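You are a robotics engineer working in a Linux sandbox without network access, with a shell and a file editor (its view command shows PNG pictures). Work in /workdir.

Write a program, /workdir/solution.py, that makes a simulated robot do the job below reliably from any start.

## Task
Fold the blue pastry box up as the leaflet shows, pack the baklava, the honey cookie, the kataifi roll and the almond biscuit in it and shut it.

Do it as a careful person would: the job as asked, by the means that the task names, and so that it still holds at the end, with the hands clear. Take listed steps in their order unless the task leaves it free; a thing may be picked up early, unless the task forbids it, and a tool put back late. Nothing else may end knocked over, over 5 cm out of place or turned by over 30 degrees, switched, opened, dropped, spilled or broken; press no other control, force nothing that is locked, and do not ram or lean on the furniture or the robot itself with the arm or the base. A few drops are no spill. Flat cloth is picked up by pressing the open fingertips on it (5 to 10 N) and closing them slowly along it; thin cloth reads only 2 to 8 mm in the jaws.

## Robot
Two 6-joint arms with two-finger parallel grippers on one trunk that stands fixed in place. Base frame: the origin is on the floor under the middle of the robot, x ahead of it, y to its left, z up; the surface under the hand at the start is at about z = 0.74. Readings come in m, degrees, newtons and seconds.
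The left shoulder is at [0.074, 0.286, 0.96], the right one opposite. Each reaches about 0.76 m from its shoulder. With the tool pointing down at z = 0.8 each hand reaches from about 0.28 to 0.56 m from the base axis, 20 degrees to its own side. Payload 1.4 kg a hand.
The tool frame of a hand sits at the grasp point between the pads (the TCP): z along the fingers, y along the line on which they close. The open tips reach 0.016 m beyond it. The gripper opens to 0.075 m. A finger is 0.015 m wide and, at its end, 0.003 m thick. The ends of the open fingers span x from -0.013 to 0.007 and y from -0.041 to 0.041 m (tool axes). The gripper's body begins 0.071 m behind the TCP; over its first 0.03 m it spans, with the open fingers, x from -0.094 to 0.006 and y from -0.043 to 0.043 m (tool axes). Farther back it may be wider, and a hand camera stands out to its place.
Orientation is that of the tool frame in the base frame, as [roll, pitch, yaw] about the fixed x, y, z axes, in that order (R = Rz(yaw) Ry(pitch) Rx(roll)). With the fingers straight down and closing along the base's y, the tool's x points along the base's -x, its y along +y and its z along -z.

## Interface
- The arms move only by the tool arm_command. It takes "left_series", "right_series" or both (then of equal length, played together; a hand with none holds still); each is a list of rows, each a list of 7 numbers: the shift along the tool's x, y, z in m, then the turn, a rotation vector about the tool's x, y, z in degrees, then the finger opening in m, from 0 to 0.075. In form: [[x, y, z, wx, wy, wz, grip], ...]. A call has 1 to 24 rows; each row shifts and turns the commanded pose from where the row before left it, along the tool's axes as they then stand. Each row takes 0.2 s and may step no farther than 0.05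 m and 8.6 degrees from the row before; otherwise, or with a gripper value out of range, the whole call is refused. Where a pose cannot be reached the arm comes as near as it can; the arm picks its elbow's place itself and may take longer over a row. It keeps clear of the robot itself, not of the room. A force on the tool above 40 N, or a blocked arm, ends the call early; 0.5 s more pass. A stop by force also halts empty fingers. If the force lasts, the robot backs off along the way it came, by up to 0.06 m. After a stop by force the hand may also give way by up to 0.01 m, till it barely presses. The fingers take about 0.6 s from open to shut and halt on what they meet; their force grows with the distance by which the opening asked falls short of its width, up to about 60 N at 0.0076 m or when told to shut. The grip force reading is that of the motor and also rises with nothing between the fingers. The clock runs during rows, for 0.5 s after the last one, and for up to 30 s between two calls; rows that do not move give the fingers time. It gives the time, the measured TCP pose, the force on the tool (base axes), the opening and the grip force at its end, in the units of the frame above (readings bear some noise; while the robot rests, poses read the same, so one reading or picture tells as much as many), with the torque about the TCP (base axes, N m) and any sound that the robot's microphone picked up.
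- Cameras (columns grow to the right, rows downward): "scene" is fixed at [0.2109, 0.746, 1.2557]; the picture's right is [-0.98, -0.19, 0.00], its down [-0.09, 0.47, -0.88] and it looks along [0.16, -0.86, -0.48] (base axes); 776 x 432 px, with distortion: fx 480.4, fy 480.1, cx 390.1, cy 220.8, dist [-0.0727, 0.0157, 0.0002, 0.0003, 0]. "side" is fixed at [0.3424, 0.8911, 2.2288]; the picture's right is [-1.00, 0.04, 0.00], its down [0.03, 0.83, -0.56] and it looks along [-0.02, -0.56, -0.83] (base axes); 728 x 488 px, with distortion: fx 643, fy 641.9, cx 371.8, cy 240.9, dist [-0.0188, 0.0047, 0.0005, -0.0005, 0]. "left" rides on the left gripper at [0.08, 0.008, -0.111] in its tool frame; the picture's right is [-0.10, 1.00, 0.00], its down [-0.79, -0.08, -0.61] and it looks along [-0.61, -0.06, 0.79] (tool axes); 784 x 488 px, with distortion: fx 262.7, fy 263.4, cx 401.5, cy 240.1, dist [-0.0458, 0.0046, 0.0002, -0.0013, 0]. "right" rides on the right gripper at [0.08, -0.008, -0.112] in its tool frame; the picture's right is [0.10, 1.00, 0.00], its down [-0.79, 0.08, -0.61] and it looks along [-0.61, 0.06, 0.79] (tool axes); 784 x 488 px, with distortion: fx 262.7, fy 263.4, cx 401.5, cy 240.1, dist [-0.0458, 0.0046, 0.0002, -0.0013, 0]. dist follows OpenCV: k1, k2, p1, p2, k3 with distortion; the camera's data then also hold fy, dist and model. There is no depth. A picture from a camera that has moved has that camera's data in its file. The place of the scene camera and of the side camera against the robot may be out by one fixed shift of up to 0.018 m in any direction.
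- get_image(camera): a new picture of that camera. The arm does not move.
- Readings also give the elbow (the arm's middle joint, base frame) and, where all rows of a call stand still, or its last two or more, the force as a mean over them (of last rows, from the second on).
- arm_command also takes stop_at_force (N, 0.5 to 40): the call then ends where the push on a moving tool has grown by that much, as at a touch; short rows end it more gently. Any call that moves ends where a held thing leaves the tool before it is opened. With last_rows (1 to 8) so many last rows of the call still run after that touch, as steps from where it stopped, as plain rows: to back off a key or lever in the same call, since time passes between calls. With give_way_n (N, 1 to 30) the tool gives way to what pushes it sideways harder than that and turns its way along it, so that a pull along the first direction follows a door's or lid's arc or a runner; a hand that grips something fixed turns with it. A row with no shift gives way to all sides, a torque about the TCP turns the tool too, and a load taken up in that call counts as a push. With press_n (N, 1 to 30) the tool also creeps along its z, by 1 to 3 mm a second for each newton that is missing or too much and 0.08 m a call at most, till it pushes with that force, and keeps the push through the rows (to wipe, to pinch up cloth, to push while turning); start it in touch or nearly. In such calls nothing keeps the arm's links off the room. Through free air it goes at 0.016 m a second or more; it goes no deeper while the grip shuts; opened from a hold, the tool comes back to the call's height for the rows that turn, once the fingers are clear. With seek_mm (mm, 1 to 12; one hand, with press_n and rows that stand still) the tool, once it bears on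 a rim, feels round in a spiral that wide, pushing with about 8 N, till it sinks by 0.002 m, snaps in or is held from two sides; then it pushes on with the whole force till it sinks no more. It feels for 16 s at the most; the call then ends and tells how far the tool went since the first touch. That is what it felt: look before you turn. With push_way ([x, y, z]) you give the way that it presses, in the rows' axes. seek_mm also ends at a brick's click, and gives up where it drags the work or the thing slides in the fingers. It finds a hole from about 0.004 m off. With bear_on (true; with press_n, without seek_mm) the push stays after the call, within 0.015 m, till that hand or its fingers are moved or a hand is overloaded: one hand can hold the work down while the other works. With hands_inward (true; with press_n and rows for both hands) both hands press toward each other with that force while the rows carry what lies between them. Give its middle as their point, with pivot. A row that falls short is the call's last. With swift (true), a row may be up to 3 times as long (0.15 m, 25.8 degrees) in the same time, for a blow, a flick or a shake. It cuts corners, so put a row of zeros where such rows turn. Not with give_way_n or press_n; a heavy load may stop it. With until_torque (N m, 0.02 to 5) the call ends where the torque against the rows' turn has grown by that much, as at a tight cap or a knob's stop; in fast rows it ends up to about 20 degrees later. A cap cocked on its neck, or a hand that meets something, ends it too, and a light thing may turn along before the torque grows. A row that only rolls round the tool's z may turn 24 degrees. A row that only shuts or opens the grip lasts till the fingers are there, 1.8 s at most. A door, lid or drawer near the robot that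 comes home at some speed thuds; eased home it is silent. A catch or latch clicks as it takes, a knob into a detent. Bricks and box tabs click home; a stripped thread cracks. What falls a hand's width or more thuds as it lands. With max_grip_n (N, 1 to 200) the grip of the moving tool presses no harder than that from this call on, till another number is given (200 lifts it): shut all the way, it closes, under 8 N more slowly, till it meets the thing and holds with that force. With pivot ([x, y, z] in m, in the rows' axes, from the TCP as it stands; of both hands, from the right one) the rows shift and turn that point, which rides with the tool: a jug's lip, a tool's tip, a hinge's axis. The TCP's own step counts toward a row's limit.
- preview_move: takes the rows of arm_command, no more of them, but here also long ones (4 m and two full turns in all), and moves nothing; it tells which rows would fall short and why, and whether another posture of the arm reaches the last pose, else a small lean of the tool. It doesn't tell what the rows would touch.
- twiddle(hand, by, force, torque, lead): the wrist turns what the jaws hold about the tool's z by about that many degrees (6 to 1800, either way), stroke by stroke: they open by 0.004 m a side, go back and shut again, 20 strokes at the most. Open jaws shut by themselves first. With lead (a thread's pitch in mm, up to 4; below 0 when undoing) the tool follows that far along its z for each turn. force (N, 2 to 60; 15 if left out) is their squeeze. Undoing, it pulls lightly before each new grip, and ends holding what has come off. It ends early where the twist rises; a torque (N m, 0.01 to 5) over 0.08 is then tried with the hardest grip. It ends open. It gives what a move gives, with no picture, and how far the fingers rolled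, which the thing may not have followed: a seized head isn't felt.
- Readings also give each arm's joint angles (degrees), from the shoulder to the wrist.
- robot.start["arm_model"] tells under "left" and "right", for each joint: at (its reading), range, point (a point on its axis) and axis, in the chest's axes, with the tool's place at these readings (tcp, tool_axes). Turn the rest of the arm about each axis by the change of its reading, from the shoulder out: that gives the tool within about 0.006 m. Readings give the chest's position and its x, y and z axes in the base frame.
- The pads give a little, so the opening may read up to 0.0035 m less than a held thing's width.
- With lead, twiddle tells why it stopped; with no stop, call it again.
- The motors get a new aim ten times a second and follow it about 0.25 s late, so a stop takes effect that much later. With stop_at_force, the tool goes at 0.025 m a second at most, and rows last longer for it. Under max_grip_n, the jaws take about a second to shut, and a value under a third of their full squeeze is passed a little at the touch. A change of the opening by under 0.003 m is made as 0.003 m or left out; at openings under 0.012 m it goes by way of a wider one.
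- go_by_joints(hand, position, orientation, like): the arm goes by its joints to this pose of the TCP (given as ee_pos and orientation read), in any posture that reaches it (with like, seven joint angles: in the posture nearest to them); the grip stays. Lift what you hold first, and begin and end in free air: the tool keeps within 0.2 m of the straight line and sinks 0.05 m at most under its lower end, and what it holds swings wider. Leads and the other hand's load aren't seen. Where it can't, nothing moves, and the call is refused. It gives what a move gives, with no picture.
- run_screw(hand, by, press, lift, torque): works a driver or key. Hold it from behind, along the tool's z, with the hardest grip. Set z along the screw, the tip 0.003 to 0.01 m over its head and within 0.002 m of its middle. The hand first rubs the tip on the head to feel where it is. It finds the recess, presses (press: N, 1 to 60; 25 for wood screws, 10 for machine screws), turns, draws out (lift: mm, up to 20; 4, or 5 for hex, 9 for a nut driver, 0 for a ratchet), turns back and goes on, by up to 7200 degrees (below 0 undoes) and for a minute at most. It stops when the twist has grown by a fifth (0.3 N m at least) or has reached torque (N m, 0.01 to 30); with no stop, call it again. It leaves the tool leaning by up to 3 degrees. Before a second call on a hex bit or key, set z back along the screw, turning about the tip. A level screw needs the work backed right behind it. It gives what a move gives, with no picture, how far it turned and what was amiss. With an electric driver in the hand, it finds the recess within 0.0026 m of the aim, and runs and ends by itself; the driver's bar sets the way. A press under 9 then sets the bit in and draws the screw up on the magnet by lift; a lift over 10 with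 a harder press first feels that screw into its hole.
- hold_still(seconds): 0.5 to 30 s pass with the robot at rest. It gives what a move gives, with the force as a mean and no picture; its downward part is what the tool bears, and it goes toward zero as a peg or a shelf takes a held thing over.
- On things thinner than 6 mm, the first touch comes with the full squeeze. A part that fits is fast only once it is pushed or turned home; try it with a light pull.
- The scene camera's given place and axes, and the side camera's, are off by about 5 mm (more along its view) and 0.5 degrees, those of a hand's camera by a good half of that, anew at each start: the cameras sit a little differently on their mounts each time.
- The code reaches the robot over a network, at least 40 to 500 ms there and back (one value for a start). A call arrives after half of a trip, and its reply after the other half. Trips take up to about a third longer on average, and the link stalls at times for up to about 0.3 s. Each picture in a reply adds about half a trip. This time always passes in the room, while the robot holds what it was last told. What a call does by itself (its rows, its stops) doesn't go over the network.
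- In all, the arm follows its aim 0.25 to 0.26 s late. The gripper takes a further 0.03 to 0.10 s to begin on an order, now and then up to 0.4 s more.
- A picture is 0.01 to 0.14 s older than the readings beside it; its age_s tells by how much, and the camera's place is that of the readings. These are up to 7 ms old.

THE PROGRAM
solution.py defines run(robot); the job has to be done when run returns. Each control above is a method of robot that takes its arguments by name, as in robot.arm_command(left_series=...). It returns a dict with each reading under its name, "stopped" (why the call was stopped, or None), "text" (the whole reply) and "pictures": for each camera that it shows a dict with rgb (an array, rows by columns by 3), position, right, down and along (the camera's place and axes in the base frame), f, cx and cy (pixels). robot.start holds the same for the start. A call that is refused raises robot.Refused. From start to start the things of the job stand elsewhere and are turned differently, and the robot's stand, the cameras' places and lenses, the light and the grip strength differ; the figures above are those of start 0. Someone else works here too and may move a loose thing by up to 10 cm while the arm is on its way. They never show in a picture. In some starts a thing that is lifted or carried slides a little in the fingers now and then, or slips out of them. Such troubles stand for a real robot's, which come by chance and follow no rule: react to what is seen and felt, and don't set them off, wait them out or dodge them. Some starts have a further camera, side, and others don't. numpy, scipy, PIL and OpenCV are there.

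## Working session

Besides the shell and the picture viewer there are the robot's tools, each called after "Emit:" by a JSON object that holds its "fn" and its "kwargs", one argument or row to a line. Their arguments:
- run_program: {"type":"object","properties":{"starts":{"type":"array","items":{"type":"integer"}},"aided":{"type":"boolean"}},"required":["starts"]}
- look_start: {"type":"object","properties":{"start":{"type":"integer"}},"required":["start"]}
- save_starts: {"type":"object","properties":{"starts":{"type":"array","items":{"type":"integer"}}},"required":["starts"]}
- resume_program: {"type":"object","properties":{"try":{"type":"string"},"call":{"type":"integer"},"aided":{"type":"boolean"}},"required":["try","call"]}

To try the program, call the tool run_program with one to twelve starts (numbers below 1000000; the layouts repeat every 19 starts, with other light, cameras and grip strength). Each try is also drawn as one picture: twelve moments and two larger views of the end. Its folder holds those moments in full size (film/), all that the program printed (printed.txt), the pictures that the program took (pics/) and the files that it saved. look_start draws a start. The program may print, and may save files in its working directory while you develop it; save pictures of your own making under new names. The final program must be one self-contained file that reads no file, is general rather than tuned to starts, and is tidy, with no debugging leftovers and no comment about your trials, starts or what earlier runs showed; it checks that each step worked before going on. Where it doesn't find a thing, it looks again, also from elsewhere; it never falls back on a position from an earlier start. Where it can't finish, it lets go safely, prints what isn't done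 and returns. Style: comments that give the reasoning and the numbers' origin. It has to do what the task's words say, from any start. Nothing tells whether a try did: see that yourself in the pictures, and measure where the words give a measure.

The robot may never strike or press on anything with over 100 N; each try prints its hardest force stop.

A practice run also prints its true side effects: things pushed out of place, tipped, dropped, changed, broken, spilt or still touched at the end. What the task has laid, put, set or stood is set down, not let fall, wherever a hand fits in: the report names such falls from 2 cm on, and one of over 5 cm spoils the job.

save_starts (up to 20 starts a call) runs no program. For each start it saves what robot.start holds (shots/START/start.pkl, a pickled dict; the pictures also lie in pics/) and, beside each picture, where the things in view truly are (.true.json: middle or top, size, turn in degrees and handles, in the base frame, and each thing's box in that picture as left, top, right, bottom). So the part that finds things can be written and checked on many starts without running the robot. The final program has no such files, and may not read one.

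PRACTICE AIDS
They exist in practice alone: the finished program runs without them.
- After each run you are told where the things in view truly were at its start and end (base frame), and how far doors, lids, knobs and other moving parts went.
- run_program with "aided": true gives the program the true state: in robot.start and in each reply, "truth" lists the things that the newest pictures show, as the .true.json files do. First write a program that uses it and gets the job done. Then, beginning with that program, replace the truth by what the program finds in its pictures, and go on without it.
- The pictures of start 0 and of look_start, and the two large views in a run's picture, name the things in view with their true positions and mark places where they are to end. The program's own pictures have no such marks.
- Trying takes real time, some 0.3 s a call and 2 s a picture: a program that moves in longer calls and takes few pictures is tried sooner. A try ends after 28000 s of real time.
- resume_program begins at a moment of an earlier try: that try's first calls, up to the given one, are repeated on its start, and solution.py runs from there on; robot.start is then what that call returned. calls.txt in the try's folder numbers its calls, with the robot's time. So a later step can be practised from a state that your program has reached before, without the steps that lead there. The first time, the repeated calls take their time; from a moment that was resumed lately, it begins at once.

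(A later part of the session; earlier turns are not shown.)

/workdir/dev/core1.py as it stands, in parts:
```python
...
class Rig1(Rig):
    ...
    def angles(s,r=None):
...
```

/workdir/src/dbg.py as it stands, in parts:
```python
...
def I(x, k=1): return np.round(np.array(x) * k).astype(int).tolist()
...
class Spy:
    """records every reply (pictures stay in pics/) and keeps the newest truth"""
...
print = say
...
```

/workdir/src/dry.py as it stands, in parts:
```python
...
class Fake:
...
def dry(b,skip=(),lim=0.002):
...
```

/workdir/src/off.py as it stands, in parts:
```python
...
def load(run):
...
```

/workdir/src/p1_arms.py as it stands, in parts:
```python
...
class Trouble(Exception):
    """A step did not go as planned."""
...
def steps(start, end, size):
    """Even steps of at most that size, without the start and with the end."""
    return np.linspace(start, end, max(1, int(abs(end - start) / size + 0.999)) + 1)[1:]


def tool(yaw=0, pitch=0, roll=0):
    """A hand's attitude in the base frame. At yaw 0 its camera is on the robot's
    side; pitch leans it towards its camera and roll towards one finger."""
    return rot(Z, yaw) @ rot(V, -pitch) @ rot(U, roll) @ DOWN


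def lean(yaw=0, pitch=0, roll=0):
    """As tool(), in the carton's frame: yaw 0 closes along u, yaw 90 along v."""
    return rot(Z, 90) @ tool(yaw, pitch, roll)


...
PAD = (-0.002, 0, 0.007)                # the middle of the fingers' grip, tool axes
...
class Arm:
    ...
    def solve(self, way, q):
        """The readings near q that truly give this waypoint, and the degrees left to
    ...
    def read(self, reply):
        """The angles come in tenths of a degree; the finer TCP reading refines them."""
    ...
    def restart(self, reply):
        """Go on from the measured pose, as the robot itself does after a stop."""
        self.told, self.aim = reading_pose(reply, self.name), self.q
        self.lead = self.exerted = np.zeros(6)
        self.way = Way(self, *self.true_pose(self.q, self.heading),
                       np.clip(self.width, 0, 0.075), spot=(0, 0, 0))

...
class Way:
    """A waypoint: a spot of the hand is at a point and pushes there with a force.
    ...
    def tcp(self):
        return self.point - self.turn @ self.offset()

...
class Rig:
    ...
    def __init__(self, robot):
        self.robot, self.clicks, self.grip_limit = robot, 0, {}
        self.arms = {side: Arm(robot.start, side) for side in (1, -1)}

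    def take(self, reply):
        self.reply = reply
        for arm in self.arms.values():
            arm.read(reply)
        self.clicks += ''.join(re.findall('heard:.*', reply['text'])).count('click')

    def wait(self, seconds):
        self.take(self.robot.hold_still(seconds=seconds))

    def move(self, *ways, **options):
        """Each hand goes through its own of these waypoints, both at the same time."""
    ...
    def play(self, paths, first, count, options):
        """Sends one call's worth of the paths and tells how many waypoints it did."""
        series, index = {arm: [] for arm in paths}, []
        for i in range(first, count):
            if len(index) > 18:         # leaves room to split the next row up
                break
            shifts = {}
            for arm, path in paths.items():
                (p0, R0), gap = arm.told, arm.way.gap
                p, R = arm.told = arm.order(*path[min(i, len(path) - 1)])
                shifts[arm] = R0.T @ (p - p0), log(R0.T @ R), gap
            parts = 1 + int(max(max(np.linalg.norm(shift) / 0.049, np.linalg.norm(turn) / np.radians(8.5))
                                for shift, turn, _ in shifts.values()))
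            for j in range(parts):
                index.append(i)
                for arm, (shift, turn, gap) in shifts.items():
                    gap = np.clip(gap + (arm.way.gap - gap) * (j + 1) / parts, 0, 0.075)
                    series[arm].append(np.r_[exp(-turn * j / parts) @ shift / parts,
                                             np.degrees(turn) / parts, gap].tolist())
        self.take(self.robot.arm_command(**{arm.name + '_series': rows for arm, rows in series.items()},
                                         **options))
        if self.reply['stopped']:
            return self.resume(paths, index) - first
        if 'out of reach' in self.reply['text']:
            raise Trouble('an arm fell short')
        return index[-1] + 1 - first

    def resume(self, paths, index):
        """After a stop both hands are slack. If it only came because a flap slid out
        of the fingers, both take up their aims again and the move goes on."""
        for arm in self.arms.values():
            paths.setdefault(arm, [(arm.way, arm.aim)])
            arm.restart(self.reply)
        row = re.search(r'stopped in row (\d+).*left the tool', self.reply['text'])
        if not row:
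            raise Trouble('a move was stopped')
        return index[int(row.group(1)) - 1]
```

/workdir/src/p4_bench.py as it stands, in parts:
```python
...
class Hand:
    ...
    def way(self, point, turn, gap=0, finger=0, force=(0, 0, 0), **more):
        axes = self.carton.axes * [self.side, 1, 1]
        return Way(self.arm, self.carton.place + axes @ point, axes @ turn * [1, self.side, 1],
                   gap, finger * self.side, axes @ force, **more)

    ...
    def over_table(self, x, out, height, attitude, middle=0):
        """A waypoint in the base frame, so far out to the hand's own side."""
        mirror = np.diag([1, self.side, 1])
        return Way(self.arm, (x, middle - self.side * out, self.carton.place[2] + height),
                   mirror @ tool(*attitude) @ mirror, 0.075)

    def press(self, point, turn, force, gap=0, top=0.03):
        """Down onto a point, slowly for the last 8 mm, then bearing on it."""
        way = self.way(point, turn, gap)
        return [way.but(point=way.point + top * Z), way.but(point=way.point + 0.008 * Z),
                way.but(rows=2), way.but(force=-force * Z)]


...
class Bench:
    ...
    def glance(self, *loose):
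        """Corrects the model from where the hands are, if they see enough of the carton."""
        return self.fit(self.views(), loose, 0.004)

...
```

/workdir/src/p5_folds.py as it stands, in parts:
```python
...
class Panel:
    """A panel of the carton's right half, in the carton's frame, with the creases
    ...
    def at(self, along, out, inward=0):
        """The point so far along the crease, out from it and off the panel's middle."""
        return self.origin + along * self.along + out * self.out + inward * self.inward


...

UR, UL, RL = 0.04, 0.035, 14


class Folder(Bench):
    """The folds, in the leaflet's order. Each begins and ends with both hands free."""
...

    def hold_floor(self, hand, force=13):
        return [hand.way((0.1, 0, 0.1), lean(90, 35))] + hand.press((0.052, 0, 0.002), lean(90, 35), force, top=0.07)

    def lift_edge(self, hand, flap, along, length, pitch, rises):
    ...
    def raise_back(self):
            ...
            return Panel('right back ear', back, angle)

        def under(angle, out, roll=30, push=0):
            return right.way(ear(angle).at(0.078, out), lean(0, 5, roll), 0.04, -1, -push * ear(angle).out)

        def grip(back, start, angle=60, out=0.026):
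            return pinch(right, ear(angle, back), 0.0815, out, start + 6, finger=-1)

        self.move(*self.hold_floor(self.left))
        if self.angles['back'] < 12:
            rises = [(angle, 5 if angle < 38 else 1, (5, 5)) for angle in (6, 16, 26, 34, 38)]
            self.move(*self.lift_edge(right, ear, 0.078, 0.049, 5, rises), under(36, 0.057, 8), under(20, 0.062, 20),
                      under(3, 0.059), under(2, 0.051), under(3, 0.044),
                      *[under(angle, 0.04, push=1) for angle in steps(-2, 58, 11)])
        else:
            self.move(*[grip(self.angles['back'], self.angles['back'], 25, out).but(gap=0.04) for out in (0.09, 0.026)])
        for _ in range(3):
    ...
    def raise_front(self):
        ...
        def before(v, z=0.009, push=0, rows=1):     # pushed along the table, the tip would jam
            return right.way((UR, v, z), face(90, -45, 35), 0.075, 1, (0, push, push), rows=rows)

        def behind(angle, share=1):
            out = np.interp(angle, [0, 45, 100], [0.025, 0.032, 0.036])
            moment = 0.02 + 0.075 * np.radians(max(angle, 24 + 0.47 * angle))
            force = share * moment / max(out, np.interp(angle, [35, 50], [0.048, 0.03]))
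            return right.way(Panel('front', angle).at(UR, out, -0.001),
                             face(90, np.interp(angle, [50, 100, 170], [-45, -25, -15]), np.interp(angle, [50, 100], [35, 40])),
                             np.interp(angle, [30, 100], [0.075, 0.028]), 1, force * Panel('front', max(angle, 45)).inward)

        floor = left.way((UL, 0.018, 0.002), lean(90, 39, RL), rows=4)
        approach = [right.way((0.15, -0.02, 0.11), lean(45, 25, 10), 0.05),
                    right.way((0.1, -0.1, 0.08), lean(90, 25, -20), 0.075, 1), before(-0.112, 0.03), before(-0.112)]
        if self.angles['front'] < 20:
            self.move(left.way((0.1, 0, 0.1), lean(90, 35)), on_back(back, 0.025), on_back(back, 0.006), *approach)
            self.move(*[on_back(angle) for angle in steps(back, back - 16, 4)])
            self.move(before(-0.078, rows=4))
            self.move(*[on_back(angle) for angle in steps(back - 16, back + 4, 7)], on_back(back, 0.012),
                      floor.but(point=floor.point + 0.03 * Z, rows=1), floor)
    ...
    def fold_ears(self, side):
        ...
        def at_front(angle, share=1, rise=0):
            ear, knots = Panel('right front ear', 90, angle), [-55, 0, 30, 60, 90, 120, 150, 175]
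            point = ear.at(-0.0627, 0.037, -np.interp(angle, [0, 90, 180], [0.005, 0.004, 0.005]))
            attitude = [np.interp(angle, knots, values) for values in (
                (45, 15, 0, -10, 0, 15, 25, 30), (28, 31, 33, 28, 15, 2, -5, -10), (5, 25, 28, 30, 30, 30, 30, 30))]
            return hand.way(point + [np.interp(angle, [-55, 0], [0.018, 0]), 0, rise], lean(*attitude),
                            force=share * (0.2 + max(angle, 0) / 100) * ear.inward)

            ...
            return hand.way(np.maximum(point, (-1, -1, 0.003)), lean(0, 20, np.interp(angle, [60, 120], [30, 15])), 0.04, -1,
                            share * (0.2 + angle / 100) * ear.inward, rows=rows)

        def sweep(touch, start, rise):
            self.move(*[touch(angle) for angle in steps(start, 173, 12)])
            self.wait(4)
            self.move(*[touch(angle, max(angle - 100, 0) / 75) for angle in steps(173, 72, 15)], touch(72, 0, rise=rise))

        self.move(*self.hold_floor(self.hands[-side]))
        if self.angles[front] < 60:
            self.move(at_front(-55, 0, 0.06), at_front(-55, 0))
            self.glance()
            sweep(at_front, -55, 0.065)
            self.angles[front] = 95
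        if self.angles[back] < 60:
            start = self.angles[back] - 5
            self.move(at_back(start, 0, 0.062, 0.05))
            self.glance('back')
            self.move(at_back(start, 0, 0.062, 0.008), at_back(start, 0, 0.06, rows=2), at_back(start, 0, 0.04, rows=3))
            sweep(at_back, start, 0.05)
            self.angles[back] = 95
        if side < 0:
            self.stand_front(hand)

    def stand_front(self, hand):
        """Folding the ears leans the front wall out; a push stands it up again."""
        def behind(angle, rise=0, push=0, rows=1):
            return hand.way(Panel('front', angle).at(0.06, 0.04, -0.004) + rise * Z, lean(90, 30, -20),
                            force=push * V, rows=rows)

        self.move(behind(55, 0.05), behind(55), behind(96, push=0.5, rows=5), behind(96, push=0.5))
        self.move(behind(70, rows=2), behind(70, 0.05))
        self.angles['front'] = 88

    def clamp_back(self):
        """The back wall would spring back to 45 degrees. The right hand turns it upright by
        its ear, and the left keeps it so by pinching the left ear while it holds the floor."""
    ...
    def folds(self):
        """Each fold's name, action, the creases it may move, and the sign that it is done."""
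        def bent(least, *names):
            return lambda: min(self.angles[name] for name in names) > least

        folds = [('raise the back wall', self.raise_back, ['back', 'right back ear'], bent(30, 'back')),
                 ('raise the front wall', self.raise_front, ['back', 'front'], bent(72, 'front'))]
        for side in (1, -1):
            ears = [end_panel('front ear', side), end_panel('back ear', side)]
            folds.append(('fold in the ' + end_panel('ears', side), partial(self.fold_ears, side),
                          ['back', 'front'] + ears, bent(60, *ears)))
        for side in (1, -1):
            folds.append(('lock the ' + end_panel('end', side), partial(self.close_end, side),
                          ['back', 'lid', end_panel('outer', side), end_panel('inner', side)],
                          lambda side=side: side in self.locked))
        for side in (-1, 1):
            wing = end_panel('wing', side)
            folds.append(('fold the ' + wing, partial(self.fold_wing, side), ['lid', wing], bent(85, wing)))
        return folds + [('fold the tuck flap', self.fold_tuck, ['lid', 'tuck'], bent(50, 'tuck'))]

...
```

```bash
cd /workdir/dev && ls && grep -n "def rim_hold" -A45 prim.py | head -120; grep -n "def lid_pt" -A8 prim.py; cat geo.py
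```

```text
base0.py
base1.py
cal.pkl
cal0.py
cal1.py
carve.py
carve2.py
chain.py
core0.py
core1.py
core2.py
dry.py
dry2.py
e1.py
e10.py
e11.py
e12.py
e13.py
e14.py
e15.py
e16.py
e17.py
e18.py
e19.py
e2.py
e20.py
e21.py
e22.py
e23.py
e24.py
e25.py
e3.py
e4.py
e5.py
e6.py
e7.py
e8.py
e9.py
feas.py
fit0.py
fit1.py
fr1.py
geo.py
k0.py
kin.py
lag0.py
mean.npy
mk.sh
mk2.sh
mkcal.py
o1.py
o2.py
opt.py
par18.pkl
pics.py
prim.py
pv.py
r3.py
reach.py
rec.pkl
run18.py
run2.py
sheet.py
top.py
top2.py
vis0.py
zoom.py
174:def rim_hold(d,k,v=0.0,N=9):
175-    C=lambda z,F=0,n=1,du=0: d.way(k,(0.0995+du,v,z),face(0,35,30),0.0,0,(0,0,-F),n=n)
176-    return [C(0.09,du=0.02),C(0.06),C(0.053,n=2),C(0.053,N)]
177-def lid_pt(la,s,t=0.0008): es,en=lid_axes(la); return LIDH+s*es-t*en
178-def shut_lid(d,k,l0=-29,u=-0.01,p=30,r0=0.032,lu=44):
179-    def Fr(la,ta,roll,ml=0.07,f=1,t=0.001,r=r0,n=1,gap=0.003):
180-        es,en=lid_axes(la+ta); a=0.1045*lid_axes(la)[0]+r*es; mt=np.interp(ta,[55,65,108],[0,0.022,0.072])
181-        F=np.linalg.solve([[-a[2],a[1]],[-r*es[2],r*es[1]]],[ml,f*mt]); g=((r*es-t*en)@lid_axes(la)[1]+gap)/np.cos(np.radians(la-roll))
182-        return d.way(k,LIDH+a-t*en+[u,0,0],face(90,-roll,p),g,1,F=(0,*F),n=n,ang={'l':la,'tf':ta})
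183-    def A(la,s,roll,g=0.075,F=1.0,t=0.0008,n=1,dz=0,ta=61):
184-        return d.way(k,lid_pt(la,s,t)+[u,0,dz],face(90,-roll,p),g,-1,F=lid_axes(la)[1]*F,n=n,ang={'l':la,'tf':ta})
185-    d.move(k,[A(l0,0.095,5,F=0,t=0.022,dz=0.05),A(l0,0.095,5,F=0,t=0.022)],tag='behind')
186-    d.move(k,[A(la,0.09,np.interp(la,[0,lu],[5,-18]),F=0.9) for la in steps(l0,lu,9)]+[A(lu,0.09,-18,0.043,0.9,n=4),A(lu,0.09,-18,0.043,0.9)],tag='swing',max_grip_n=10); d.snap('side')
187-    d.move(k,[Fr(lu,ta,np.interp(ta,[61,115],[-4,20])) for ta in steps(55,115,9)],tag='tuck'); d.snap('side')
188-    d.move(k,[Fr(la,115,np.interp(la,[lu,66],[20,32]),gap=0.001,f=0.2) for la in steps(lu,62,6)],tag='swing'); d.snap('side')
189-    d.move(k,[Fr(66,115,32,gap=0.001,f=0.2),Fr(71,112,28,gap=0.001,r=0.028,f=0.2)],tag='enter'); d.snap('side')
190-    d.move(k,[A(73,0.078,8,0.036,ta=105,n=3),A(82,0.078,0,0.05,1.5,ta=95,n=3),A(90,0.078,0,0.05,2,ta=90,n=2),A(90,0.078,0,0.05,5,ta=90,n=2)],tag='press'); d.wait(3); d.snap('side')
191-    d.move(k,[A(90,0.078,0,0.05,0,ta=90),A(90,0.078,0,0.05,0,ta=90,dz=0.05,n=3)],tag='off'); d.snap('side')
177:def lid_pt(la,s,t=0.0008): es,en=lid_axes(la); return LIDH+s*es-t*en
178-def shut_lid(d,k,l0=-29,u=-0.01,p=30,r0=0.032,lu=44):
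179-    def Fr(la,ta,roll,ml=0.07,f=1,t=0.001,r=r0,n=1,gap=0.003):
180-        es,en=lid_axes(la+ta); a=0.1045*lid_axes(la)[0]+r*es; mt=np.interp(ta,[55,65,108],[0,0.022,0.072])
181-        F=np.linalg.solve([[-a[2],a[1]],[-r*es[2],r*es[1]]],[ml,f*mt]); g=((r*es-t*en)@lid_axes(la)[1]+gap)/np.cos(np.radians(la-roll))
182-        return d.way(k,LIDH+a-t*en+[u,0,0],face(90,-roll,p),g,1,F=(0,*F),n=n,ang={'l':la,'tf':ta})
183-    def A(la,s,roll,g=0.075,F=1.0,t=0.0008,n=1,dz=0,ta=61):
184-        return d.way(k,lid_pt(la,s,t)+[u,0,dz],face(90,-roll,p),g,-1,F=lid_axes(la)[1]*F,n=n,ang={'l':la,'tf':ta})
185-    d.move(k,[A(l0,0.095,5,F=0,t=0.022,dz=0.05),A(l0,0.095,5,F=0,t=0.022)],tag='behind')
from core1 import *
from scipy.spatial import ConvexHull
class Cvx:
    def __init__(s,V,name,d=0.004):
        V=np.array(V,float); h=ConvexHull(V); s.V=V; s.name=name; s.tri=h.simplices; s.eq=h.equations
        E=np.unique(np.round(h.equations,6),axis=0); s.N=E[:,:3]; s.D=E[:,3]; P=[V]
        for t in h.simplices:
            for i in range(3):
                a,b=V[t[i]],V[t[(i+1)%3]]; n=int(np.linalg.norm(b-a)/d)
                if n>1: P.append(a+(b-a)*(np.arange(1,n)/n)[:,None])
        P=np.vstack(P); s.P=P[np.unique(np.round(P/d*2),axis=0,return_index=True)[1]]; s.c=V.mean(0); s.r=np.linalg.norm(V-s.c,axis=1).max()
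    def sd(s,P): return (P@s.N.T+s.D).max(1)
def cbox(a,b): return [[x,y,z] for x in(a[0],b[0]) for y in (a[1],b[1]) for z in (a[2],b[2])]
def ccyl(a,b,r,n=10):
    a=np.array(a,float);b=np.array(b,float);d=(b-a)/np.linalg.norm(b-a);u=np.cross(d,[0.3,0.9,0.1]);u/=np.linalg.norm(u);v=np.cross(d,u)
    return [c+r*(np.cos(t)*u+np.sin(t)*v) for c in(a,b) for t in np.arange(n)*2*np.pi/n]
SEC=[(0.016,-0.003,0.006,0.0028),(0.0,-0.018,0.007,0.005),(-0.02,-0.037,0.008,0.009),(-0.04,-0.06,0.008,0.018),(-0.053,-0.093,0.008,0.024),(-0.068,-0.093,0.008,0.024)]
FING={sg:[Cvx([[x,sg*y,z] for z,x0,x1,t in SEC[i:i+2] for x in(x0,x1) for y in(0,t)],'finger%d_%d'%(sg,i),0.002 if i<2 else 0.004) for i in range(5)] for sg in(-1,1)}
BODY=[Cvx(cbox((-0.093,-0.046,-0.089),(0.008,0.046,-0.062)),'body',0.006),Cvx(ccyl((-0.044,0,-0.089),(-0.044,0,-0.215),0.031),'motor',0.01),Cvx(cbox((-0.096,-0.015,-0.11),(-0.07,0.015,-0.089)),'lump',0.008),
      Cvx(cbox((-0.015,-0.012,-0.13),(0.08,0.012,-0.119)),'stalk',0.008),Cvx(cbox((0.07,-0.022,-0.14),(0.107,0.022,-0.103)),'cam',0.006)]
def hand(p,R,g):
    return [(c,p+R@[0,sg*g/2,0],R) for sg in(-1,1) for c in FING[sg]]+[(c,p,R) for c in BODY]
def handw(w): return hand(w.tcp(),w.R,w.g)
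def armgeo(a,q):
    p,R,P,A=a.kin.fk(q,True); pt,Rt=a.true_fk(q); P=P+(pt-p); I=np.eye(3); z=np.zeros(3)
    w=pt+Rt@[-0.044,0,-0.19]
    return [(Cvx(ccyl(P[1],P[2],0.04,6),'upper',0.02),z,I),(Cvx(ccyl(P[2],P[3],0.04,6),'fore',0.02),z,I),(Cvx(ccyl(P[3],P[4],0.036,6),'l4',0.02),z,I),(Cvx(ccyl(P[4],w,0.036,6),'l5',0.02),z,I)]
def dist(A,B):
    best=(0.05,'','')
    for a,pa,Ra in A:
        for b,pb,Rb in B:
            if np.linalg.norm(pa+Ra@a.c-pb-Rb@b.c)-a.r-b.r>best[0]: continue
            d=min(b.sd((pa+a.P@Ra.T-pb)@Rb).min(),a.sd((pb+b.P@Rb.T-pa)@Ra).min())
            if d<best[0]: best=(d,a.name,b.name)
    return best
def low(A,skip='finger'): return min(((p+c.V@R.T)[:,2].min(),c.name) for c,p,R in A if not (skip and c.name.startswith(skip)))
# panels: name -> parent, hinge point, axis, polygon (flat coordinates)
def mk_panels():
    P={'floor':(None,(0,0),(1,0),[(-.1005,-.0535),(.1005,-.0535),(.1005,.0535),(-.1005,.0535)]),
       'fw':('floor',(0,-.0535),(-1,0),[(-.0983,-.0535),(.0983,-.0535),(.0983,-.1031),(-.0983,-.1031)]),
       'bw':('floor',(0,.0535),(1,0),[(-.0983,.0535),(.0983,.0535),(.0983,.1034),(-.0983,.1034)]),
       'l':('bw',(0,.1034),(1,0),[(-.0925,.1034),(.0925,.1034),(.0925,.2079),(-.0925,.2079)]),
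       'tf':('l',(0,.2079),(1,0),[(s*u,v) for s in(1,-1) for u,v in[(.088,.2079),(.0876,.2348),(.082,.2458),(.0709,.2522)]])}
    for n,s in(('r',1),('l',-1)):
        m=lambda L:[(s*u,v) for u,v in L]; ax=(0,-s)
        P[n+'ow']=('floor',(s*.1005,0),ax,m([(.1005,-.054),(.1508,-.054),(.1508,.054),(.1005,.054)]))
        P[n+'wt']=(n+'ow',(s*.1508,0),ax,m([(.1508,-.052),(.1556,-.052),(.1556,.052),(.1508,.052)]))
        P[n+'iw']=(n+'wt',(s*.1556,0),ax,m([(.1556,-.0513),(.2041,-.048),(.2041,.048),(.1556,.0513)]))
        ear=[(.0983,.0555),(.1473,.058),(.1473,.086),(.1223,.1002),(.0983,.1016)]
        P[n+'fe']=('fw',(s*.0983,0),ax,m([(u,-v) for u,v in ear])); P[n+'be']=('bw',(s*.0983,0),ax,m(ear))
        P[n+'lw']=('l',(s*.0925,0),ax,m([(.0925,.1055),(.1008,.1073),(.1115,.1148),(.1212,.1268),(.1339,.1509),(.1337,.1888),(.0925,.2034)]))
    return P
PAN=mk_panels(); PC={k:Cvx([[u,v,z] for u,v in x[3] for z in(-0.0008,0.0008)],k) for k,x in PAN.items()}
def panel_frames(ang,box):
    F={}
    for k,(par,o,ax,_) in PAN.items():
        if par is None: F[k]=(box[0]+[0,0,0.0008],box[1]); continue
        p,R=F[par]; o=np.r_[o,0]; Rl=rodr(np.radians(ang.get(k,0))*np.r_[ax,0.]); F[k]=(p+R@(o-Rl@o),R@Rl)
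    return F
def boxgeo(ang,box,only=None): return [(PC[k],p,R) for k,(p,R) in panel_frames(ang,box).items() if only is None or k in only]
def render(items,eye,at,size=(500,420),span=0.5):
    eye=np.array(eye,float); z=-eye/np.linalg.norm(eye); x=np.cross(z,[1e-3,0,1]); x/=np.linalg.norm(x); y=np.cross(z,x); C=np.array([x,y,z]); sc=size[0]/span
    im=np.full((size[1],size[0],3),255,np.uint8); Z=np.full((size[1],size[0]),9.); XX,YY=np.meshgrid(np.arange(size[0]),np.arange(size[1]))
    for col,A in items:
        for c,p,R in A:
            V=(p+c.V@R.T-at)@C.T*sc+[size[0]/2,size[1]/2,0]
            for t,e in zip(c.tri,c.eq):
                n=C@R@e[:3]
                if n[2]>-1e-3: continue
                m=np.zeros(im.shape[:2],np.uint8); cv2.fillConvexPoly(m,np.round(V[t,:2]).astype(np.int32),1); j,i=np.nonzero(m)
                d=np.clip(V[t[0],2]-((i-V[t[0],0])*n[0]+(j-V[t[0],1])*n[1])/n[2],V[t,2].min(),V[t,2].max())/sc; k=d<Z[j,i]
                Z[j[k],i[k]]=d[k]; im[j[k],i[k]]=np.array(col)*(0.45+0.55*abs(n@[0.35,0.55,0.76]))
    return im
if __name__=='__main__':
    box=(np.array([0.408,-0.043,0.74]),rot('z',-97)); B=lambda *x:box[0]+box[1]@x; T=lambda *x:box[1]@rot('z',90)@tool(*x)
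    for ul,pl,ur,pr in((-0.025,40,0.028,30),(-0.05,40,0.028,30),(-0.04,42,0.028,40),(-0.06,40,0.028,30)):
        L=handw(W(B(ul,0.02,0.005),T(-90,pl),0.055)); 
        print(ul,pl,ur,pr,[dist(L,handw(W(B(ur,v,z),T(90,pr,r),0.075,1))) for v,z,r in((-0.108,0.003,-4),(-0.05,0.04,0),(-0.016,0.004,0))],low(L))
    Rr=handw(W(B(0.028,-0.108,0.003),T(90,30,-4),0.075,1))
    it=[((255,160,90),boxgeo({'fw':30,'riw':50,'l':30,'rlw':60,'lfe':60},box)),((90,200,90),L),((120,120,230),Rr)]
    cv2.imwrite('../v/a.png',np.hstack([render(it,e,B(0,0,0.05)) for e in((-1,0.3,0.6),(0,-1,0.4),(0,0,1))]))
```

```bash
cd /workdir/dev && grep -n "def .*pick\|def .*place\|def .*pack\|def .*pastr\|def .*grasp" *.py; ls ../runs | tail -12; ls ../v | head -30
```

```text
core0.py:106:    def save(s): pickle.dump(s.log,open('log.pkl','wb'))
prim.py:16:    def pick(s,pitch=5,push=6,bite=5):
prim.py:159:def pack(d,k,name,u):
077_start6
078_start18
079_start18
080_start18
080_start4
080_start6
081_start18
082_start6
083_start6
084_start18
084_start4
084_start6
a.png
all_scene.png
all_side.png
b.png
```

```bash
cd /workdir/dev && sed -n 150,177p prim.py; cat run18.py run2.py | head -60; grep -n "LIDH\|def lid_axes" prim.py | head; grep -n "def way" -A10 core2.py
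```

```text
PAD=(-0.002,0,0.007)
def lean(yaw,pitch,roll=0): return tool(yaw,0,roll)@rot('y',-pitch)
def feasible(d,h,ws):
    a=d.arm[h]; q=a.qd; m=99
    for w in d.path(h,ws):
        q,e=a.true_ik(w.tcp(),w.R,q)
        if e>1e-3: return -99
        m=min(m,a.kin.margin(q).min())
    return m
def pack(d,k,name,u):
    h=SIDE[k]; t=d.truth[name]; c=np.r_[t['centre'][:2],0.763]; by=np.degrees(np.arctan2(d.box[1][1,1],d.box[1][0,1])); best=None
    P=lambda p,R,g,n=1: (lambda w:(setattr(w,'n',n),w)[1])(W(p,R,g,off=PAD))
    for p in(35,42):
        for yaw in (t['yaw']-by+90)%180-90+by+np.array([0,180,-180]):
            R=lean(yaw,p); over=d.way(k,(0.13,0,0.10),(0,p,0),0.055,off=PAD)
            mid=P((c+[0,0,0.07]+over.p)/2,lean((yaw+by)/2,p),0.055)
            ws=[over,mid,P(c+[0,0,0.06],R,0.055),P(c+[0,0,0.012],R,0.055),P(c,R,0.055,2)]; m=feasible(d,h,ws)-(p-35)
            if best is None or m>best[0]: best=(m,p,ws)
    m,p,ws=best; d.say('plan',name,m,p)
    d.move(k,ws,tag='reach',max_grip_n=4); d.move(k,[d.here(k,g=0),d.here(k,g=0,n=2)],tag='grip')
    roll=-5*(u>0.04); G=lambda z,g=0,n=1,F=0: d.way(k,(u,0.002,z),face(0,roll,p),g,off=PAD,n=n,F=(0,0,-F))
    d.move(k,[w.but(g=0) for w in ws[-2::-1]]+[G(0.09),G(0.03),G(0.0195,n=3)],tag='carry'); wd=d.last[h+'_gripper_width']
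    d.move(k,[G(0.0195,wd+0.007),G(0.0195,wd+0.007,2),G(0.05,wd+0.007,3),G(0.10,wd+0.007)],tag='drop',max_grip_n=200)
    d.snap('side'); t=d.truth[name]; d.say(name,np.round(d.box[1].T@(t['centre']-d.box[0])*1e3),t['yaw']-by,t.get('tilt'))
def rim_hold(d,k,v=0.0,N=9):
    C=lambda z,F=0,n=1,du=0: d.way(k,(0.0995+du,v,z),face(0,35,30),0.0,0,(0,0,-F),n=n)
    return [C(0.09,du=0.02),C(0.06),C(0.053,n=2),C(0.053,N)]
def lid_pt(la,s,t=0.0008): es,en=lid_axes(la); return LIDH+s*es-t*en
def run(robot):
    d=Rig1(robot); d.calibrated(pickle.load(open('/workdir/dev/par18.pkl','rb')))
    d.box=(np.array([0.408,-0.043,0.74]),rot('z',-97))
    try: body(d)
    except RuntimeError as e: print(e)
    finally: d.save()
REF={'':(0,0),'left outer wall':(-0.1258,0),'right outer wall':(0.1258,0),'front wall':(0,-0.0783),'back wall':(0,0.0783),'left inner wall':(-0.18,0),'right inner wall':(0.18,0),'left front ear':(-0.1215,-0.077),'right front ear':(0.1215,-0.077),'left back ear':(-0.1215,0.077),'right back ear':(0.1215,0.077)}
def locate(d,r=None):
    tr=(r or d.last)['truth']; A=[];Bm=[]
    b=[t for t in tr if t['name']=='blue pastry box'][0]; a=np.radians(b['yaw']); c=np.array(b['centre'][:2])
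    ax=[t for t in tr if t['name'].endswith(('outer wall','front wall','back wall')) and 'blue' in t['name']]
    num=0;den=0
    for t in tr:
        k=t['name'][16:]
        if t['name'].startswith('blue pastry box ') and k in REF and abs(t['centre'][2]-0.741)<0.002:
            r0=np.array([[np.cos(a),-np.sin(a)],[np.sin(a),np.cos(a)]])@REF[k]; e=np.array(t['centre'][:2])-c-r0
            if np.linalg.norm(e)<0.004: num+=r0[0]*e[1]-r0[1]*e[0]; den+=r0@r0
    d.box=(np.r_[c,0.74],rot('z',np.degrees(a+num/(den+0.005))))
def fing(sg,g): return np.array([-0.002,sg*(g/2+0.0017),0.016])
def pinchpath(d,h,P,steps,yaw,pitch,sg):
    out=[]
    for roll,g,dz in steps:
        R=d.T(yaw,pitch,-sg*roll); out.append((P+[0,0,dz]-R@fing(sg,g),R,g))
    return out
def run(robot):
    d=Rig2(robot); d.calibrated(pickle.load(open('/workdir/dev/par18.pkl','rb')))
    d.box=(np.array([0.408,-0.043,0.74]),rot('z',-97)); d.ang={}
    try: body(d)
    except RuntimeError as e: print(e)
    finally: d.save()
123:EU=np.array([1.,0,0]); LIDH=np.array([0,0.0535,0.0507])
124:def lid_axes(la): c,s=cs(la); return np.array([0,-s,c]),np.array([0,-c,-s])
127:    return d.way(k,LIDH+0.0925*EU+sl*es+r*ew,np.array([np.cross(-eo,z),-eo,z]).T,g,0,off=(-0.002,0,0.007),n=n,ang={'l':la,'rl'[k<0]+'lw':ph})
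136:        return d.way(k,LIDH+(0.0925+a)*EU+sl*es+nn*en,face(90,-la,p),nn+back,1,F=-EU*F,off=(-0.002,0,0.015),n=n,ang={'rl'[k<0]+'lw':ph})
144:    return d.way(k,LIDH+u*EU+0.1045*es+r*lid_axes(la+ta)[0],face(90,-la-ta,p),g,0,off=(-0.002,0,0.007),n=n,ang={'l':la,'tf':ta})
177:def lid_pt(la,s,t=0.0008): es,en=lid_axes(la); return LIDH+s*es-t*en
182:        return d.way(k,LIDH+a-t*en+[u,0,0],face(90,-roll,p),g,1,F=(0,*F),n=n,ang={'l':la,'tf':ta})
11:    def way(s,side,uvz,ypr,g=0,sg=0,F=(0,0,0),off=None,n=1,ang=None):
12-        R=T0(*ypr) if len(np.shape(ypr))==1 else ypr; p=np.array(uvz,float); F=np.array(F,float)
13-        if side<0: R=MIR@R@FLIP; p=MIR@p; F=MIR@F; sg=-sg
14-        w=W(s.B(*p),s.box[1]@R,g,sg,s.box[1]@F,off); w.n=n; w.ang=ang; return w
15-    def path(s,h,ws,step=0.045,turn=8):
16-        out=[]; w=s.arm[h].w
17-        for x in ws:
18-            seg=between(w,x,step,turn)
19-            if len(seg)<getattr(x,'n',1): seg=between(w,x,n=x.n)
20-            seg[-1].ang=getattr(x,'ang',None); out+=seg; w=x
21-        return out
```

View /workdir/v/all_side.png

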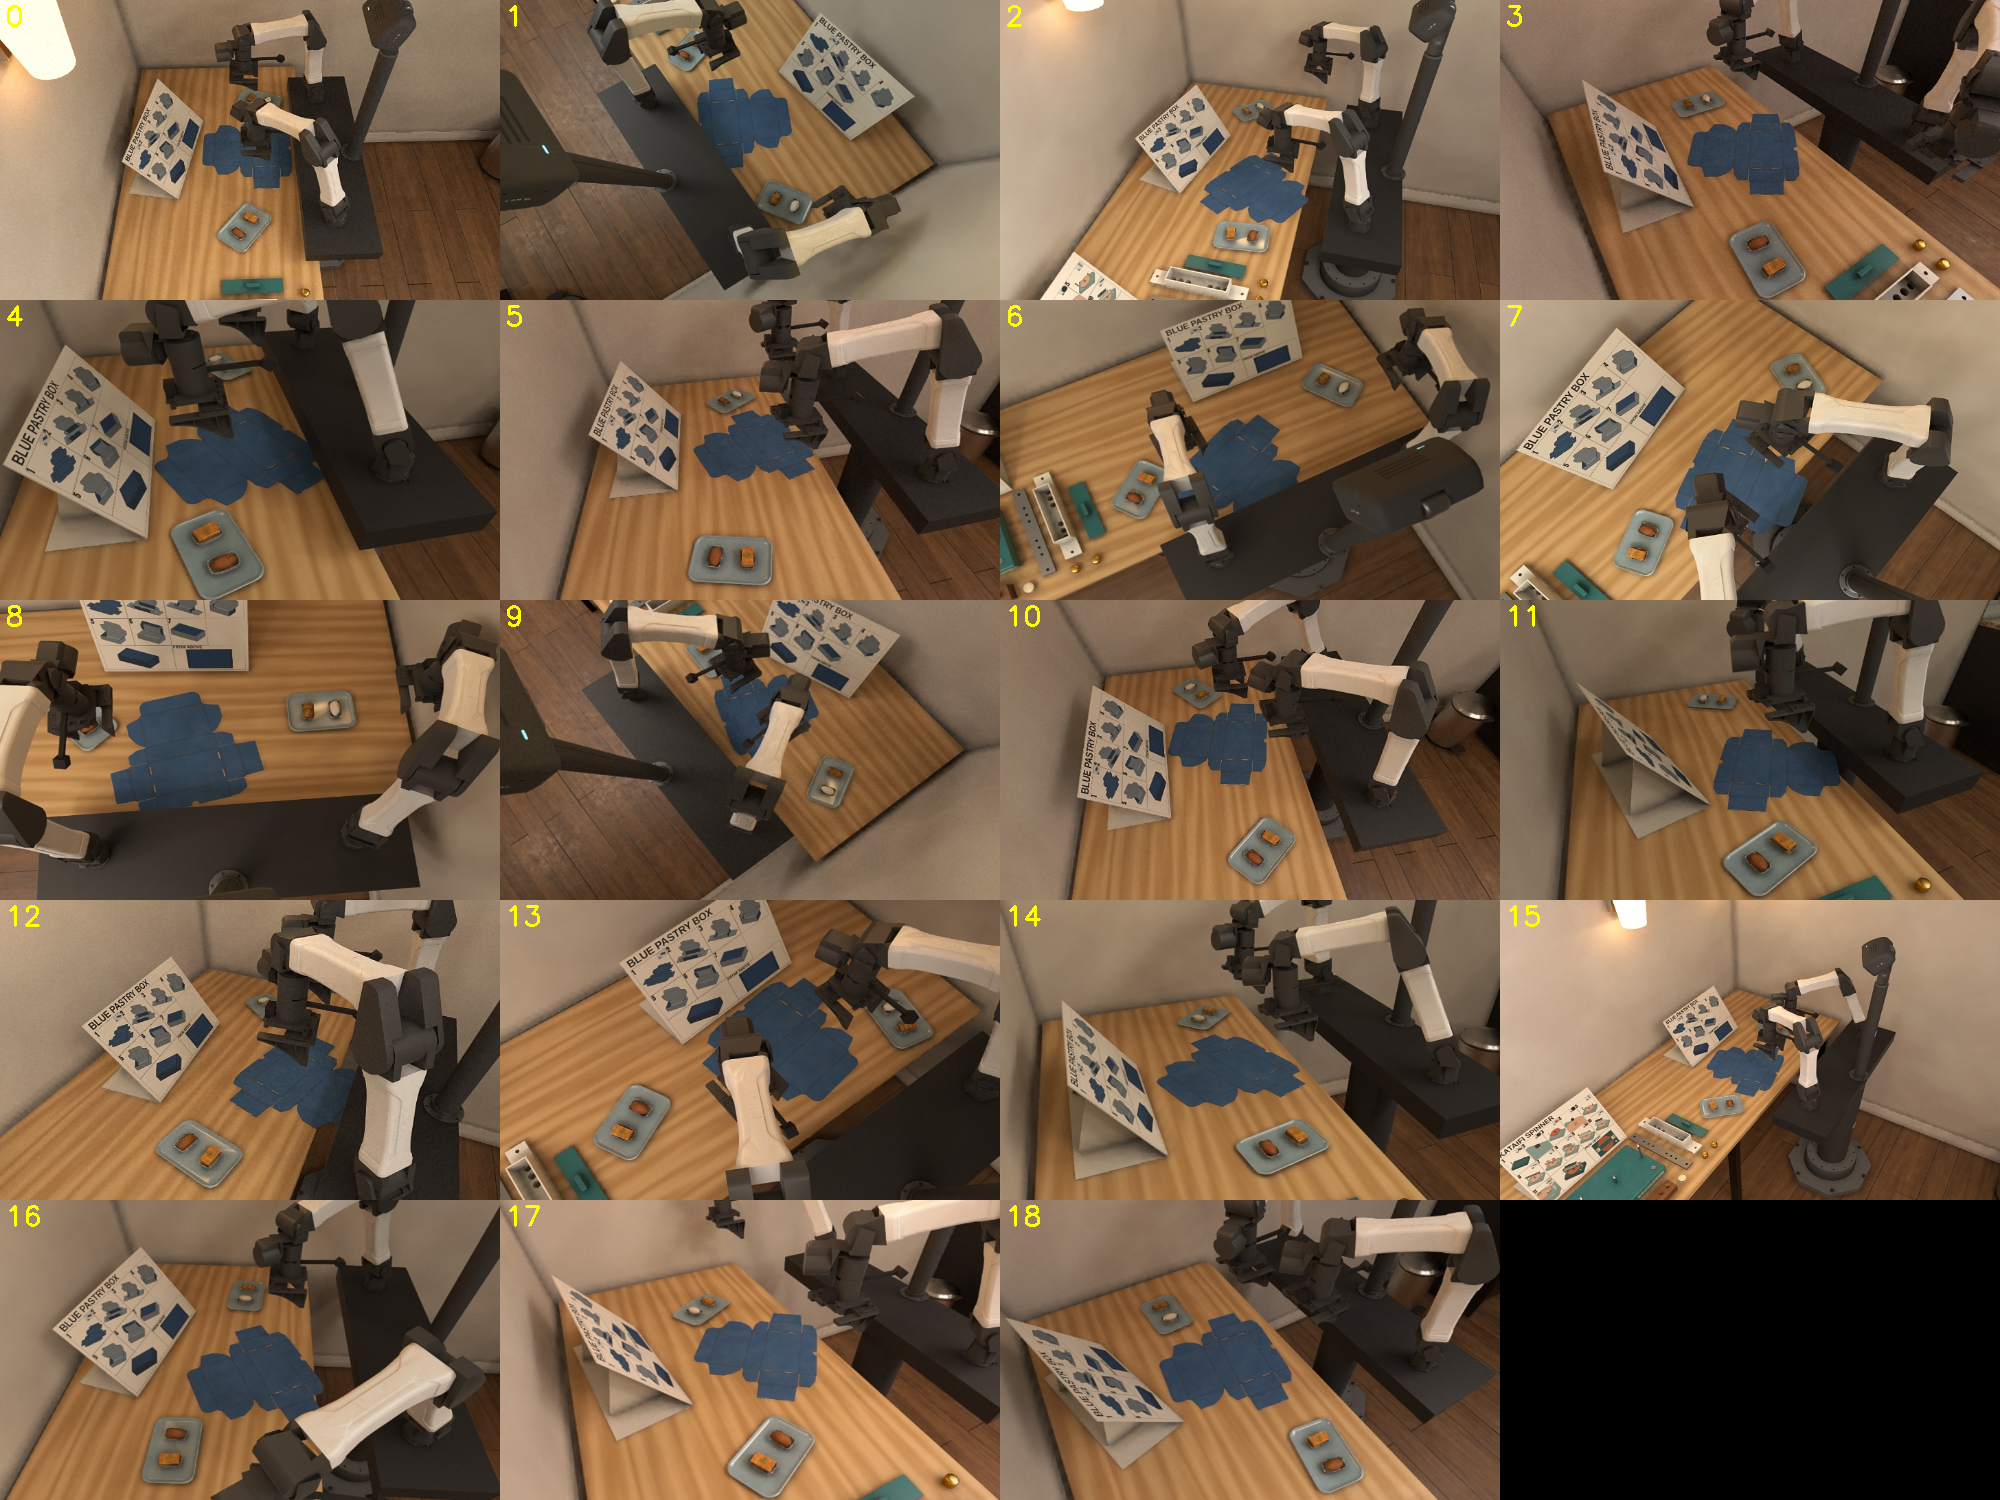

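```bash
cd /workdir/src && python3 - <<'E'
import re
s=open('p5_folds.py').read()
s=s.replace("UR, UL, RL = 0.04, 0.035, 14\n\n\n","")
s=s.replace("right.way((UR, v, z)","right.way((0.045, v, z)").replace(".at(UR, out, -0.001)",".at(0.045, out, -0.001)").replace("[-45, -25, -15]","[-45, -25, -18]").replace("left.way((UL, 0.018, 0.002), lean(90, 39, RL), rows=4)","left.way((0.03, 0.018, 0.002), lean(90, 39, 18), rows=4)")
s=s.replace('''    def hold_floor(self, hand, force=13):
        return [hand.way((0.1, 0, 0.1), lean(90, 35))] + hand.press((0.052, 0, 0.002), lean(90, 35), force, top=0.07)
''','''    def hold_floor(self, hand, u):
        return [hand.way((0.1, 0, 0.1), lean(90, 35))] + hand.press((u, 0, 0.002), lean(90, 35), 14, top=0.07)
''')
s=s.replace("self.move(*self.hold_floor(self.left))","self.move(*self.hold_floor(self.left, 0.02))")
s=s.replace("Panel('right front ear', 90, angle), [-55","Panel('right front ear', min(self.angles['front'], 90), angle), [-55")
s=s.replace('''        self.move(*self.hold_floor(self.hands[-side]))
        if self.angles[front] < 60:
            self.move(at_front(-55, 0, 0.06), at_front(-55, 0))
            self.glance()
            sweep(at_front, -55, 0.065)
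            self.angles[front] = 95
''','''        self.move(*self.hold_floor(self.hands[-side], 0.04))
        if self.angles['front'] < 70:
            self.stand_front(hand)
        if self.angles[front] < 60:
            self.move(at_front(-55, 0, 0.06), at_front(-55, 0))
            self.glance()
            sweep(at_front, -55, 0.065)
            self.angles[front] = 95
''')
s=s.replace('''        if side < 0:
            self.stand_front(hand)
''','''        self.stand_front(hand)
''')
s=s.replace('''            return hand.way(Panel('front', angle).at(0.06, 0.04, -0.004) + rise * Z, lean(90, 30, -20),
                            force=push * V, rows=rows)

        self.move(behind(55, 0.05), behind(55), behind(96, push=0.5, rows=5), behind(96, push=0.5))
        self.move(behind(70, rows=2), behind(70, 0.05))
        self.angles['front'] = 88
''','''            return hand.way(Panel('front', angle).at(0.06, 0.04, -0.004) + rise * Z, lean(90, 30, -20),
                            force=push * V, rows=rows)

        start = np.clip(self.angles['front'] - 20, 15, 55)
        self.move(behind(start, 0.06), *[behind(angle) for angle in (start, *steps(start, 88, 9))], behind(97, push=0.5, rows=2))
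        self.wait(1)
        self.move(behind(70, rows=2), behind(70, 0.05))
        self.angles['front'] = 84
''')
s=s.replace("bent(72, 'front')","bent(75, 'front')")
s=s.replace("['back', 'front'] + ears, bent(60, *ears)))","['back', 'front'] + ears, bent(62, 'front', *ears)))")
s=s.replace('''                      max_grip_n=200)

    def hold_floor''','''                      max_grip_n=200)
        self.rig.regain()

    def hold_floor''')
open('p5_folds.py','w').write(s)
s=open('p1_arms.py').read()
s=s.replace("self.robot, self.clicks, self.grip_limit = robot, 0, {}","self.robot, self.clicks, self.astray, self.carrying = robot, 0, False, False")
s=s.replace('''        if 'out of reach' in self.reply['text']:
            raise Trouble('an arm fell short')
''','''        if 'out of reach' in self.reply['text']:
            self.astray = True
            for arm in self.arms.values():
                arm.restart(self.reply)
            raise Trouble('an arm fell short')
''')
s=s.replace('''        if not row:
            raise Trouble('a move was stopped')
        return index[int(row.group(1)) - 1]
''','''        if self.carrying or not row:
            raise Trouble('a move was stopped')
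        return index[int(row.group(1)) - 1]

    def regain(self):
        """Rows count from the robot's own aim, which is not known exactly once an arm
        has fallen short. A move by joints, in free air, sets it anew."""
        for arm in self.arms.values() if self.astray else ():
            p, R = arm.told
            self.take(self.robot.go_by_joints(
                hand=arm.name, position=p.tolist(), like=np.insert(np.degrees(arm.aim), 2, 0).tolist(),
                orientation=Rotation.from_matrix(R).as_euler('xyz', degrees=True).tolist()))
        self.astray = False
''')
open('p1_arms.py','w').write(s)
E
ls ../shots | tr '\n' ' '; ls ../shots/0 ../shots/0/pics; python3 - <<'E'
import json,glob
for n in range(19):
    T={}
    for f in glob.glob('/workdir/shots/%d/**/*.true.json'%n,recursive=True):
        d=json.load(open(f)); d=d if isinstance(d,list) else d.get('things',d)
        for t in d: T[t['name']]=t
    print(n,*['%s %d,%d y%d'%(k[:3],T[k]['centre'][0]*1e3,T[k]['centre'][1]*1e3,(T[k]['yaw']+90)%180-90) for k in ('baklava','honey cookie','kataifi roll','almond biscuit') if k in T],sep=' | ')
print([ (k,T[k]['centre'],T[k].get('size')) for k in T if 'blue' not in k])
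E
```

```text
0 1 10 11 12 13 14 15 16 17 18 2 3 4 5 6 7 8 9 ../shots/0:
pics
start.pkl

../shots/0/pics:
000_left.json
000_left.png
000_left.true.json
000_right.json
000_right.png
000_right.true.json
000_scene.json
000_scene.png
000_scene.true.json
000_side.json
000_side.png
000_side.true.json
0 | bak 339,242 y-33 | hon 385,302 y-40 | kat 322,-395 y66 | alm 250,-370 y73
1 | bak 353,498 y-65 | hon 282,470 y-72 | kat 235,-262 y28 | alm 276,-326 y35
2 | bak 477,363 y-80 | hon 401,355 y-87 | kat 619,-400 y-49 | alm 566,-455 y-42
3 | bak 655,378 y-2 | hon 647,303 y-9 | kat 510,-361 y81 | alm 434,-355 y88
4 | bak 423,322 y22 | hon 400,395 y15 | kat 283,-375 y27 | alm 323,-439 y34
5 | bak 565,388 y78 | hon 638,367 y71 | kat 514,-342 y-60 | alm 452,-386 y-53
6 | bak 407,396 y42 | hon 360,456 y35 | kat 497,-289 y-61 | alm 434,-332 y-54
7 | bak 446,330 y26 | hon 474,259 y19 | kat 516,-463 y64 | alm 445,-435 y71
8 | bak 497,416 y-44 | hon 440,365 y-51 | kat 445,-247 y-4 | alm 446,-323 y3
9 | bak 379,373 y2 | hon 376,297 y-5 | kat 429,-354 y-66 | alm 363,-390 y-59
10 | bak 374,339 y-45 | hon 432,388 y-52 | kat 513,-350 y32 | alm 559,-411 y39
11 | bak 430,388 y-67 | hon 502,413 y-74 | kat 336,-371 y54 | alm 401,-410 y61
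12 | bak 412,285 y82 | hon 486,270 y75 | kat 513,-380 y47 | alm 572,-427 y54
13 | bak 492,413 y30 | hon 525,345 y23 | kat 299,-358 y74 | alm 374,-373 y81
14 | bak 424,279 y-76 | hon 499,293 y-83 | kat 409,-474 y-52 | alm 465,-422 y-45
15 | bak 458,452 y-42 | hon 403,399 y-49 | kat 512,-270 y-85 | alm 587,-256 y-78
16 | bak 624,358 y6 | hon 626,283 y-1 | kat 491,-395 y-9 | alm 496,-319 y-2
17 | bak 639,276 y-58 | hon 571,241 y-65 | kat 498,-395 y-65 | alm 564,-357 y-58
18 | bak 404,317 y-5 | hon 416,392 y-12 | kat 540,-393 y-2 | alm 536,-318 y5
[('baklava', [0.404, 0.317, 0.759], [0.054, 0.032, 0.028]), ('honey cookie', [0.416, 0.392, 0.759], [0.054, 0.032, 0.028]), ('kataifi roll', [0.54, -0.393, 0.759], [0.054, 0.032, 0.028]), ('almond biscuit', [0.536, -0.318, 0.759], [0.054, 0.032, 0.028])]
```

```bash
cd /workdir/src && cat > t14.py <<'E'
exec(open('/workdir/src/dry.py').read())
def truths(n):
    T={}
    for f in glob.glob('/workdir/shots/%d/pics/*.true.json'%n):
        d=json.load(open(f)); d=d if isinstance(d,list) else d.get('things',d)
        for t in d: T[t['name']]=t
    return T
PN=['baklava','honey cookie','kataifi roll','almond biscuit']
if __name__=='__main__':
  b=Folder(Spy(Fake(18)))
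  for n in range(19):
    T=truths(n)
    for k in PN:
        c=np.array(T[k]['centre']); side=1 if c[1]<0 else -1; a=b.rig.arms[side]; out=[]
        base=(T[k]['yaw']+90)%180-90
        for yaw in (base,base-180*np.sign(base)):
            if abs(yaw)>135: continue
            row=[]
            for p in(10,20,28,35,42):
                R=tool(yaw,p); m=99; q=a.solve(b.hands[side].over_table(0.38,0.3,0.1,(0,p,0)),a.q)[0]
                q=a.solve(Way(a,[*c[:2],0.81],tool(yaw/2,p),0.05,spot=PAD),q)[0]
                for z in(0.81,0.763):
                    w=Way(a,[*c[:2],z],R,0.05,spot=PAD); q,mm=a.solve(w,q); m=min(m,mm)
                cam=w.tcp()+R@[0.09,0,-0.12]; d=np.hypot(max(cam[0]-0.152,0),max(cam[2]-0.85,0))
                row.append((m,d))
            out.append((yaw,row))
        ok=[r for y,row in out for r in row[2:4] if r[0]>1 and r[1]>0.035]
        if not ok: print(n,k[:3],I(c[:2],1e3),*['%d: '%y+' '.join('%d/%d'%(m,d*1e3) for m,d in row) for y,row in out],sep=' | ')
E
python3 t14.py
```

```text
1 | kat | [235, -262] | 28: 15/22 6/0 0/0 -7/0 -14/0
1 | alm | [276, -326] | 35: 24/38 17/17 12/8 8/2 4/0
4 | kat | [283, -375] | 27: 28/37 22/15 17/5 13/0 10/0
```

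```bash
cd /workdir/src && python3 t13.py 084_start4 084_start18 084_start6 2>&1 | cut -c1-420
```

```text
084_start4 1 1.2s kat 0.80 [1, 3] 0 c[-35, 68, 97] | alm 0.45 [3, 2] -2 c[-12, 139, 64] | kat 0.17 FALSE [199, -334]
084_start4 -1 1.3s hon 0.84 [-1, -2] 3 c[-36, 64, 96] | bak 0.80 [1, -1] 1 c[-36, 91, 121] | bak 0.37 FALSE [401, 252] | hon 0.20 FALSE [232, 579] | bak 0.19 FALSE [486, 191] | bak 0.16 FALSE [485, 302]
084_start18 1 1.2s kat 0.67 [3, 1] -4 c[-37, 64, 92] | alm 0.45 [1, 1] -9 c[-14, 124, 65] | alm 0.30 FALSE [287, -136] | alm 0.24 FALSE [550, -240] | alm 0.15 FALSE [457, -253]
084_start18 -1 1.2s bak 0.81 [1, 0] 0 c[-36, 90, 118] | hon 0.77 [-2, -1] 0 c[-36, 63, 92] | hon 0.17 FALSE [431, 571]
084_start6 1 1.2s kat 0.61 [0, 1] 1 c[-34, 57, 78] | alm 0.43 [2, 1] -2 c[-14, 131, 66]
084_start6 -1 1.2s bak 0.85 [1, -1] 0 c[-35, 89, 119] | hon 0.74 [0, -2] 4 c[-35, 63, 91] | bak 0.41 FALSE [334, 325] | hon 0.22 FALSE [355, 531] | bak 0.22 FALSE [209, 274]
```

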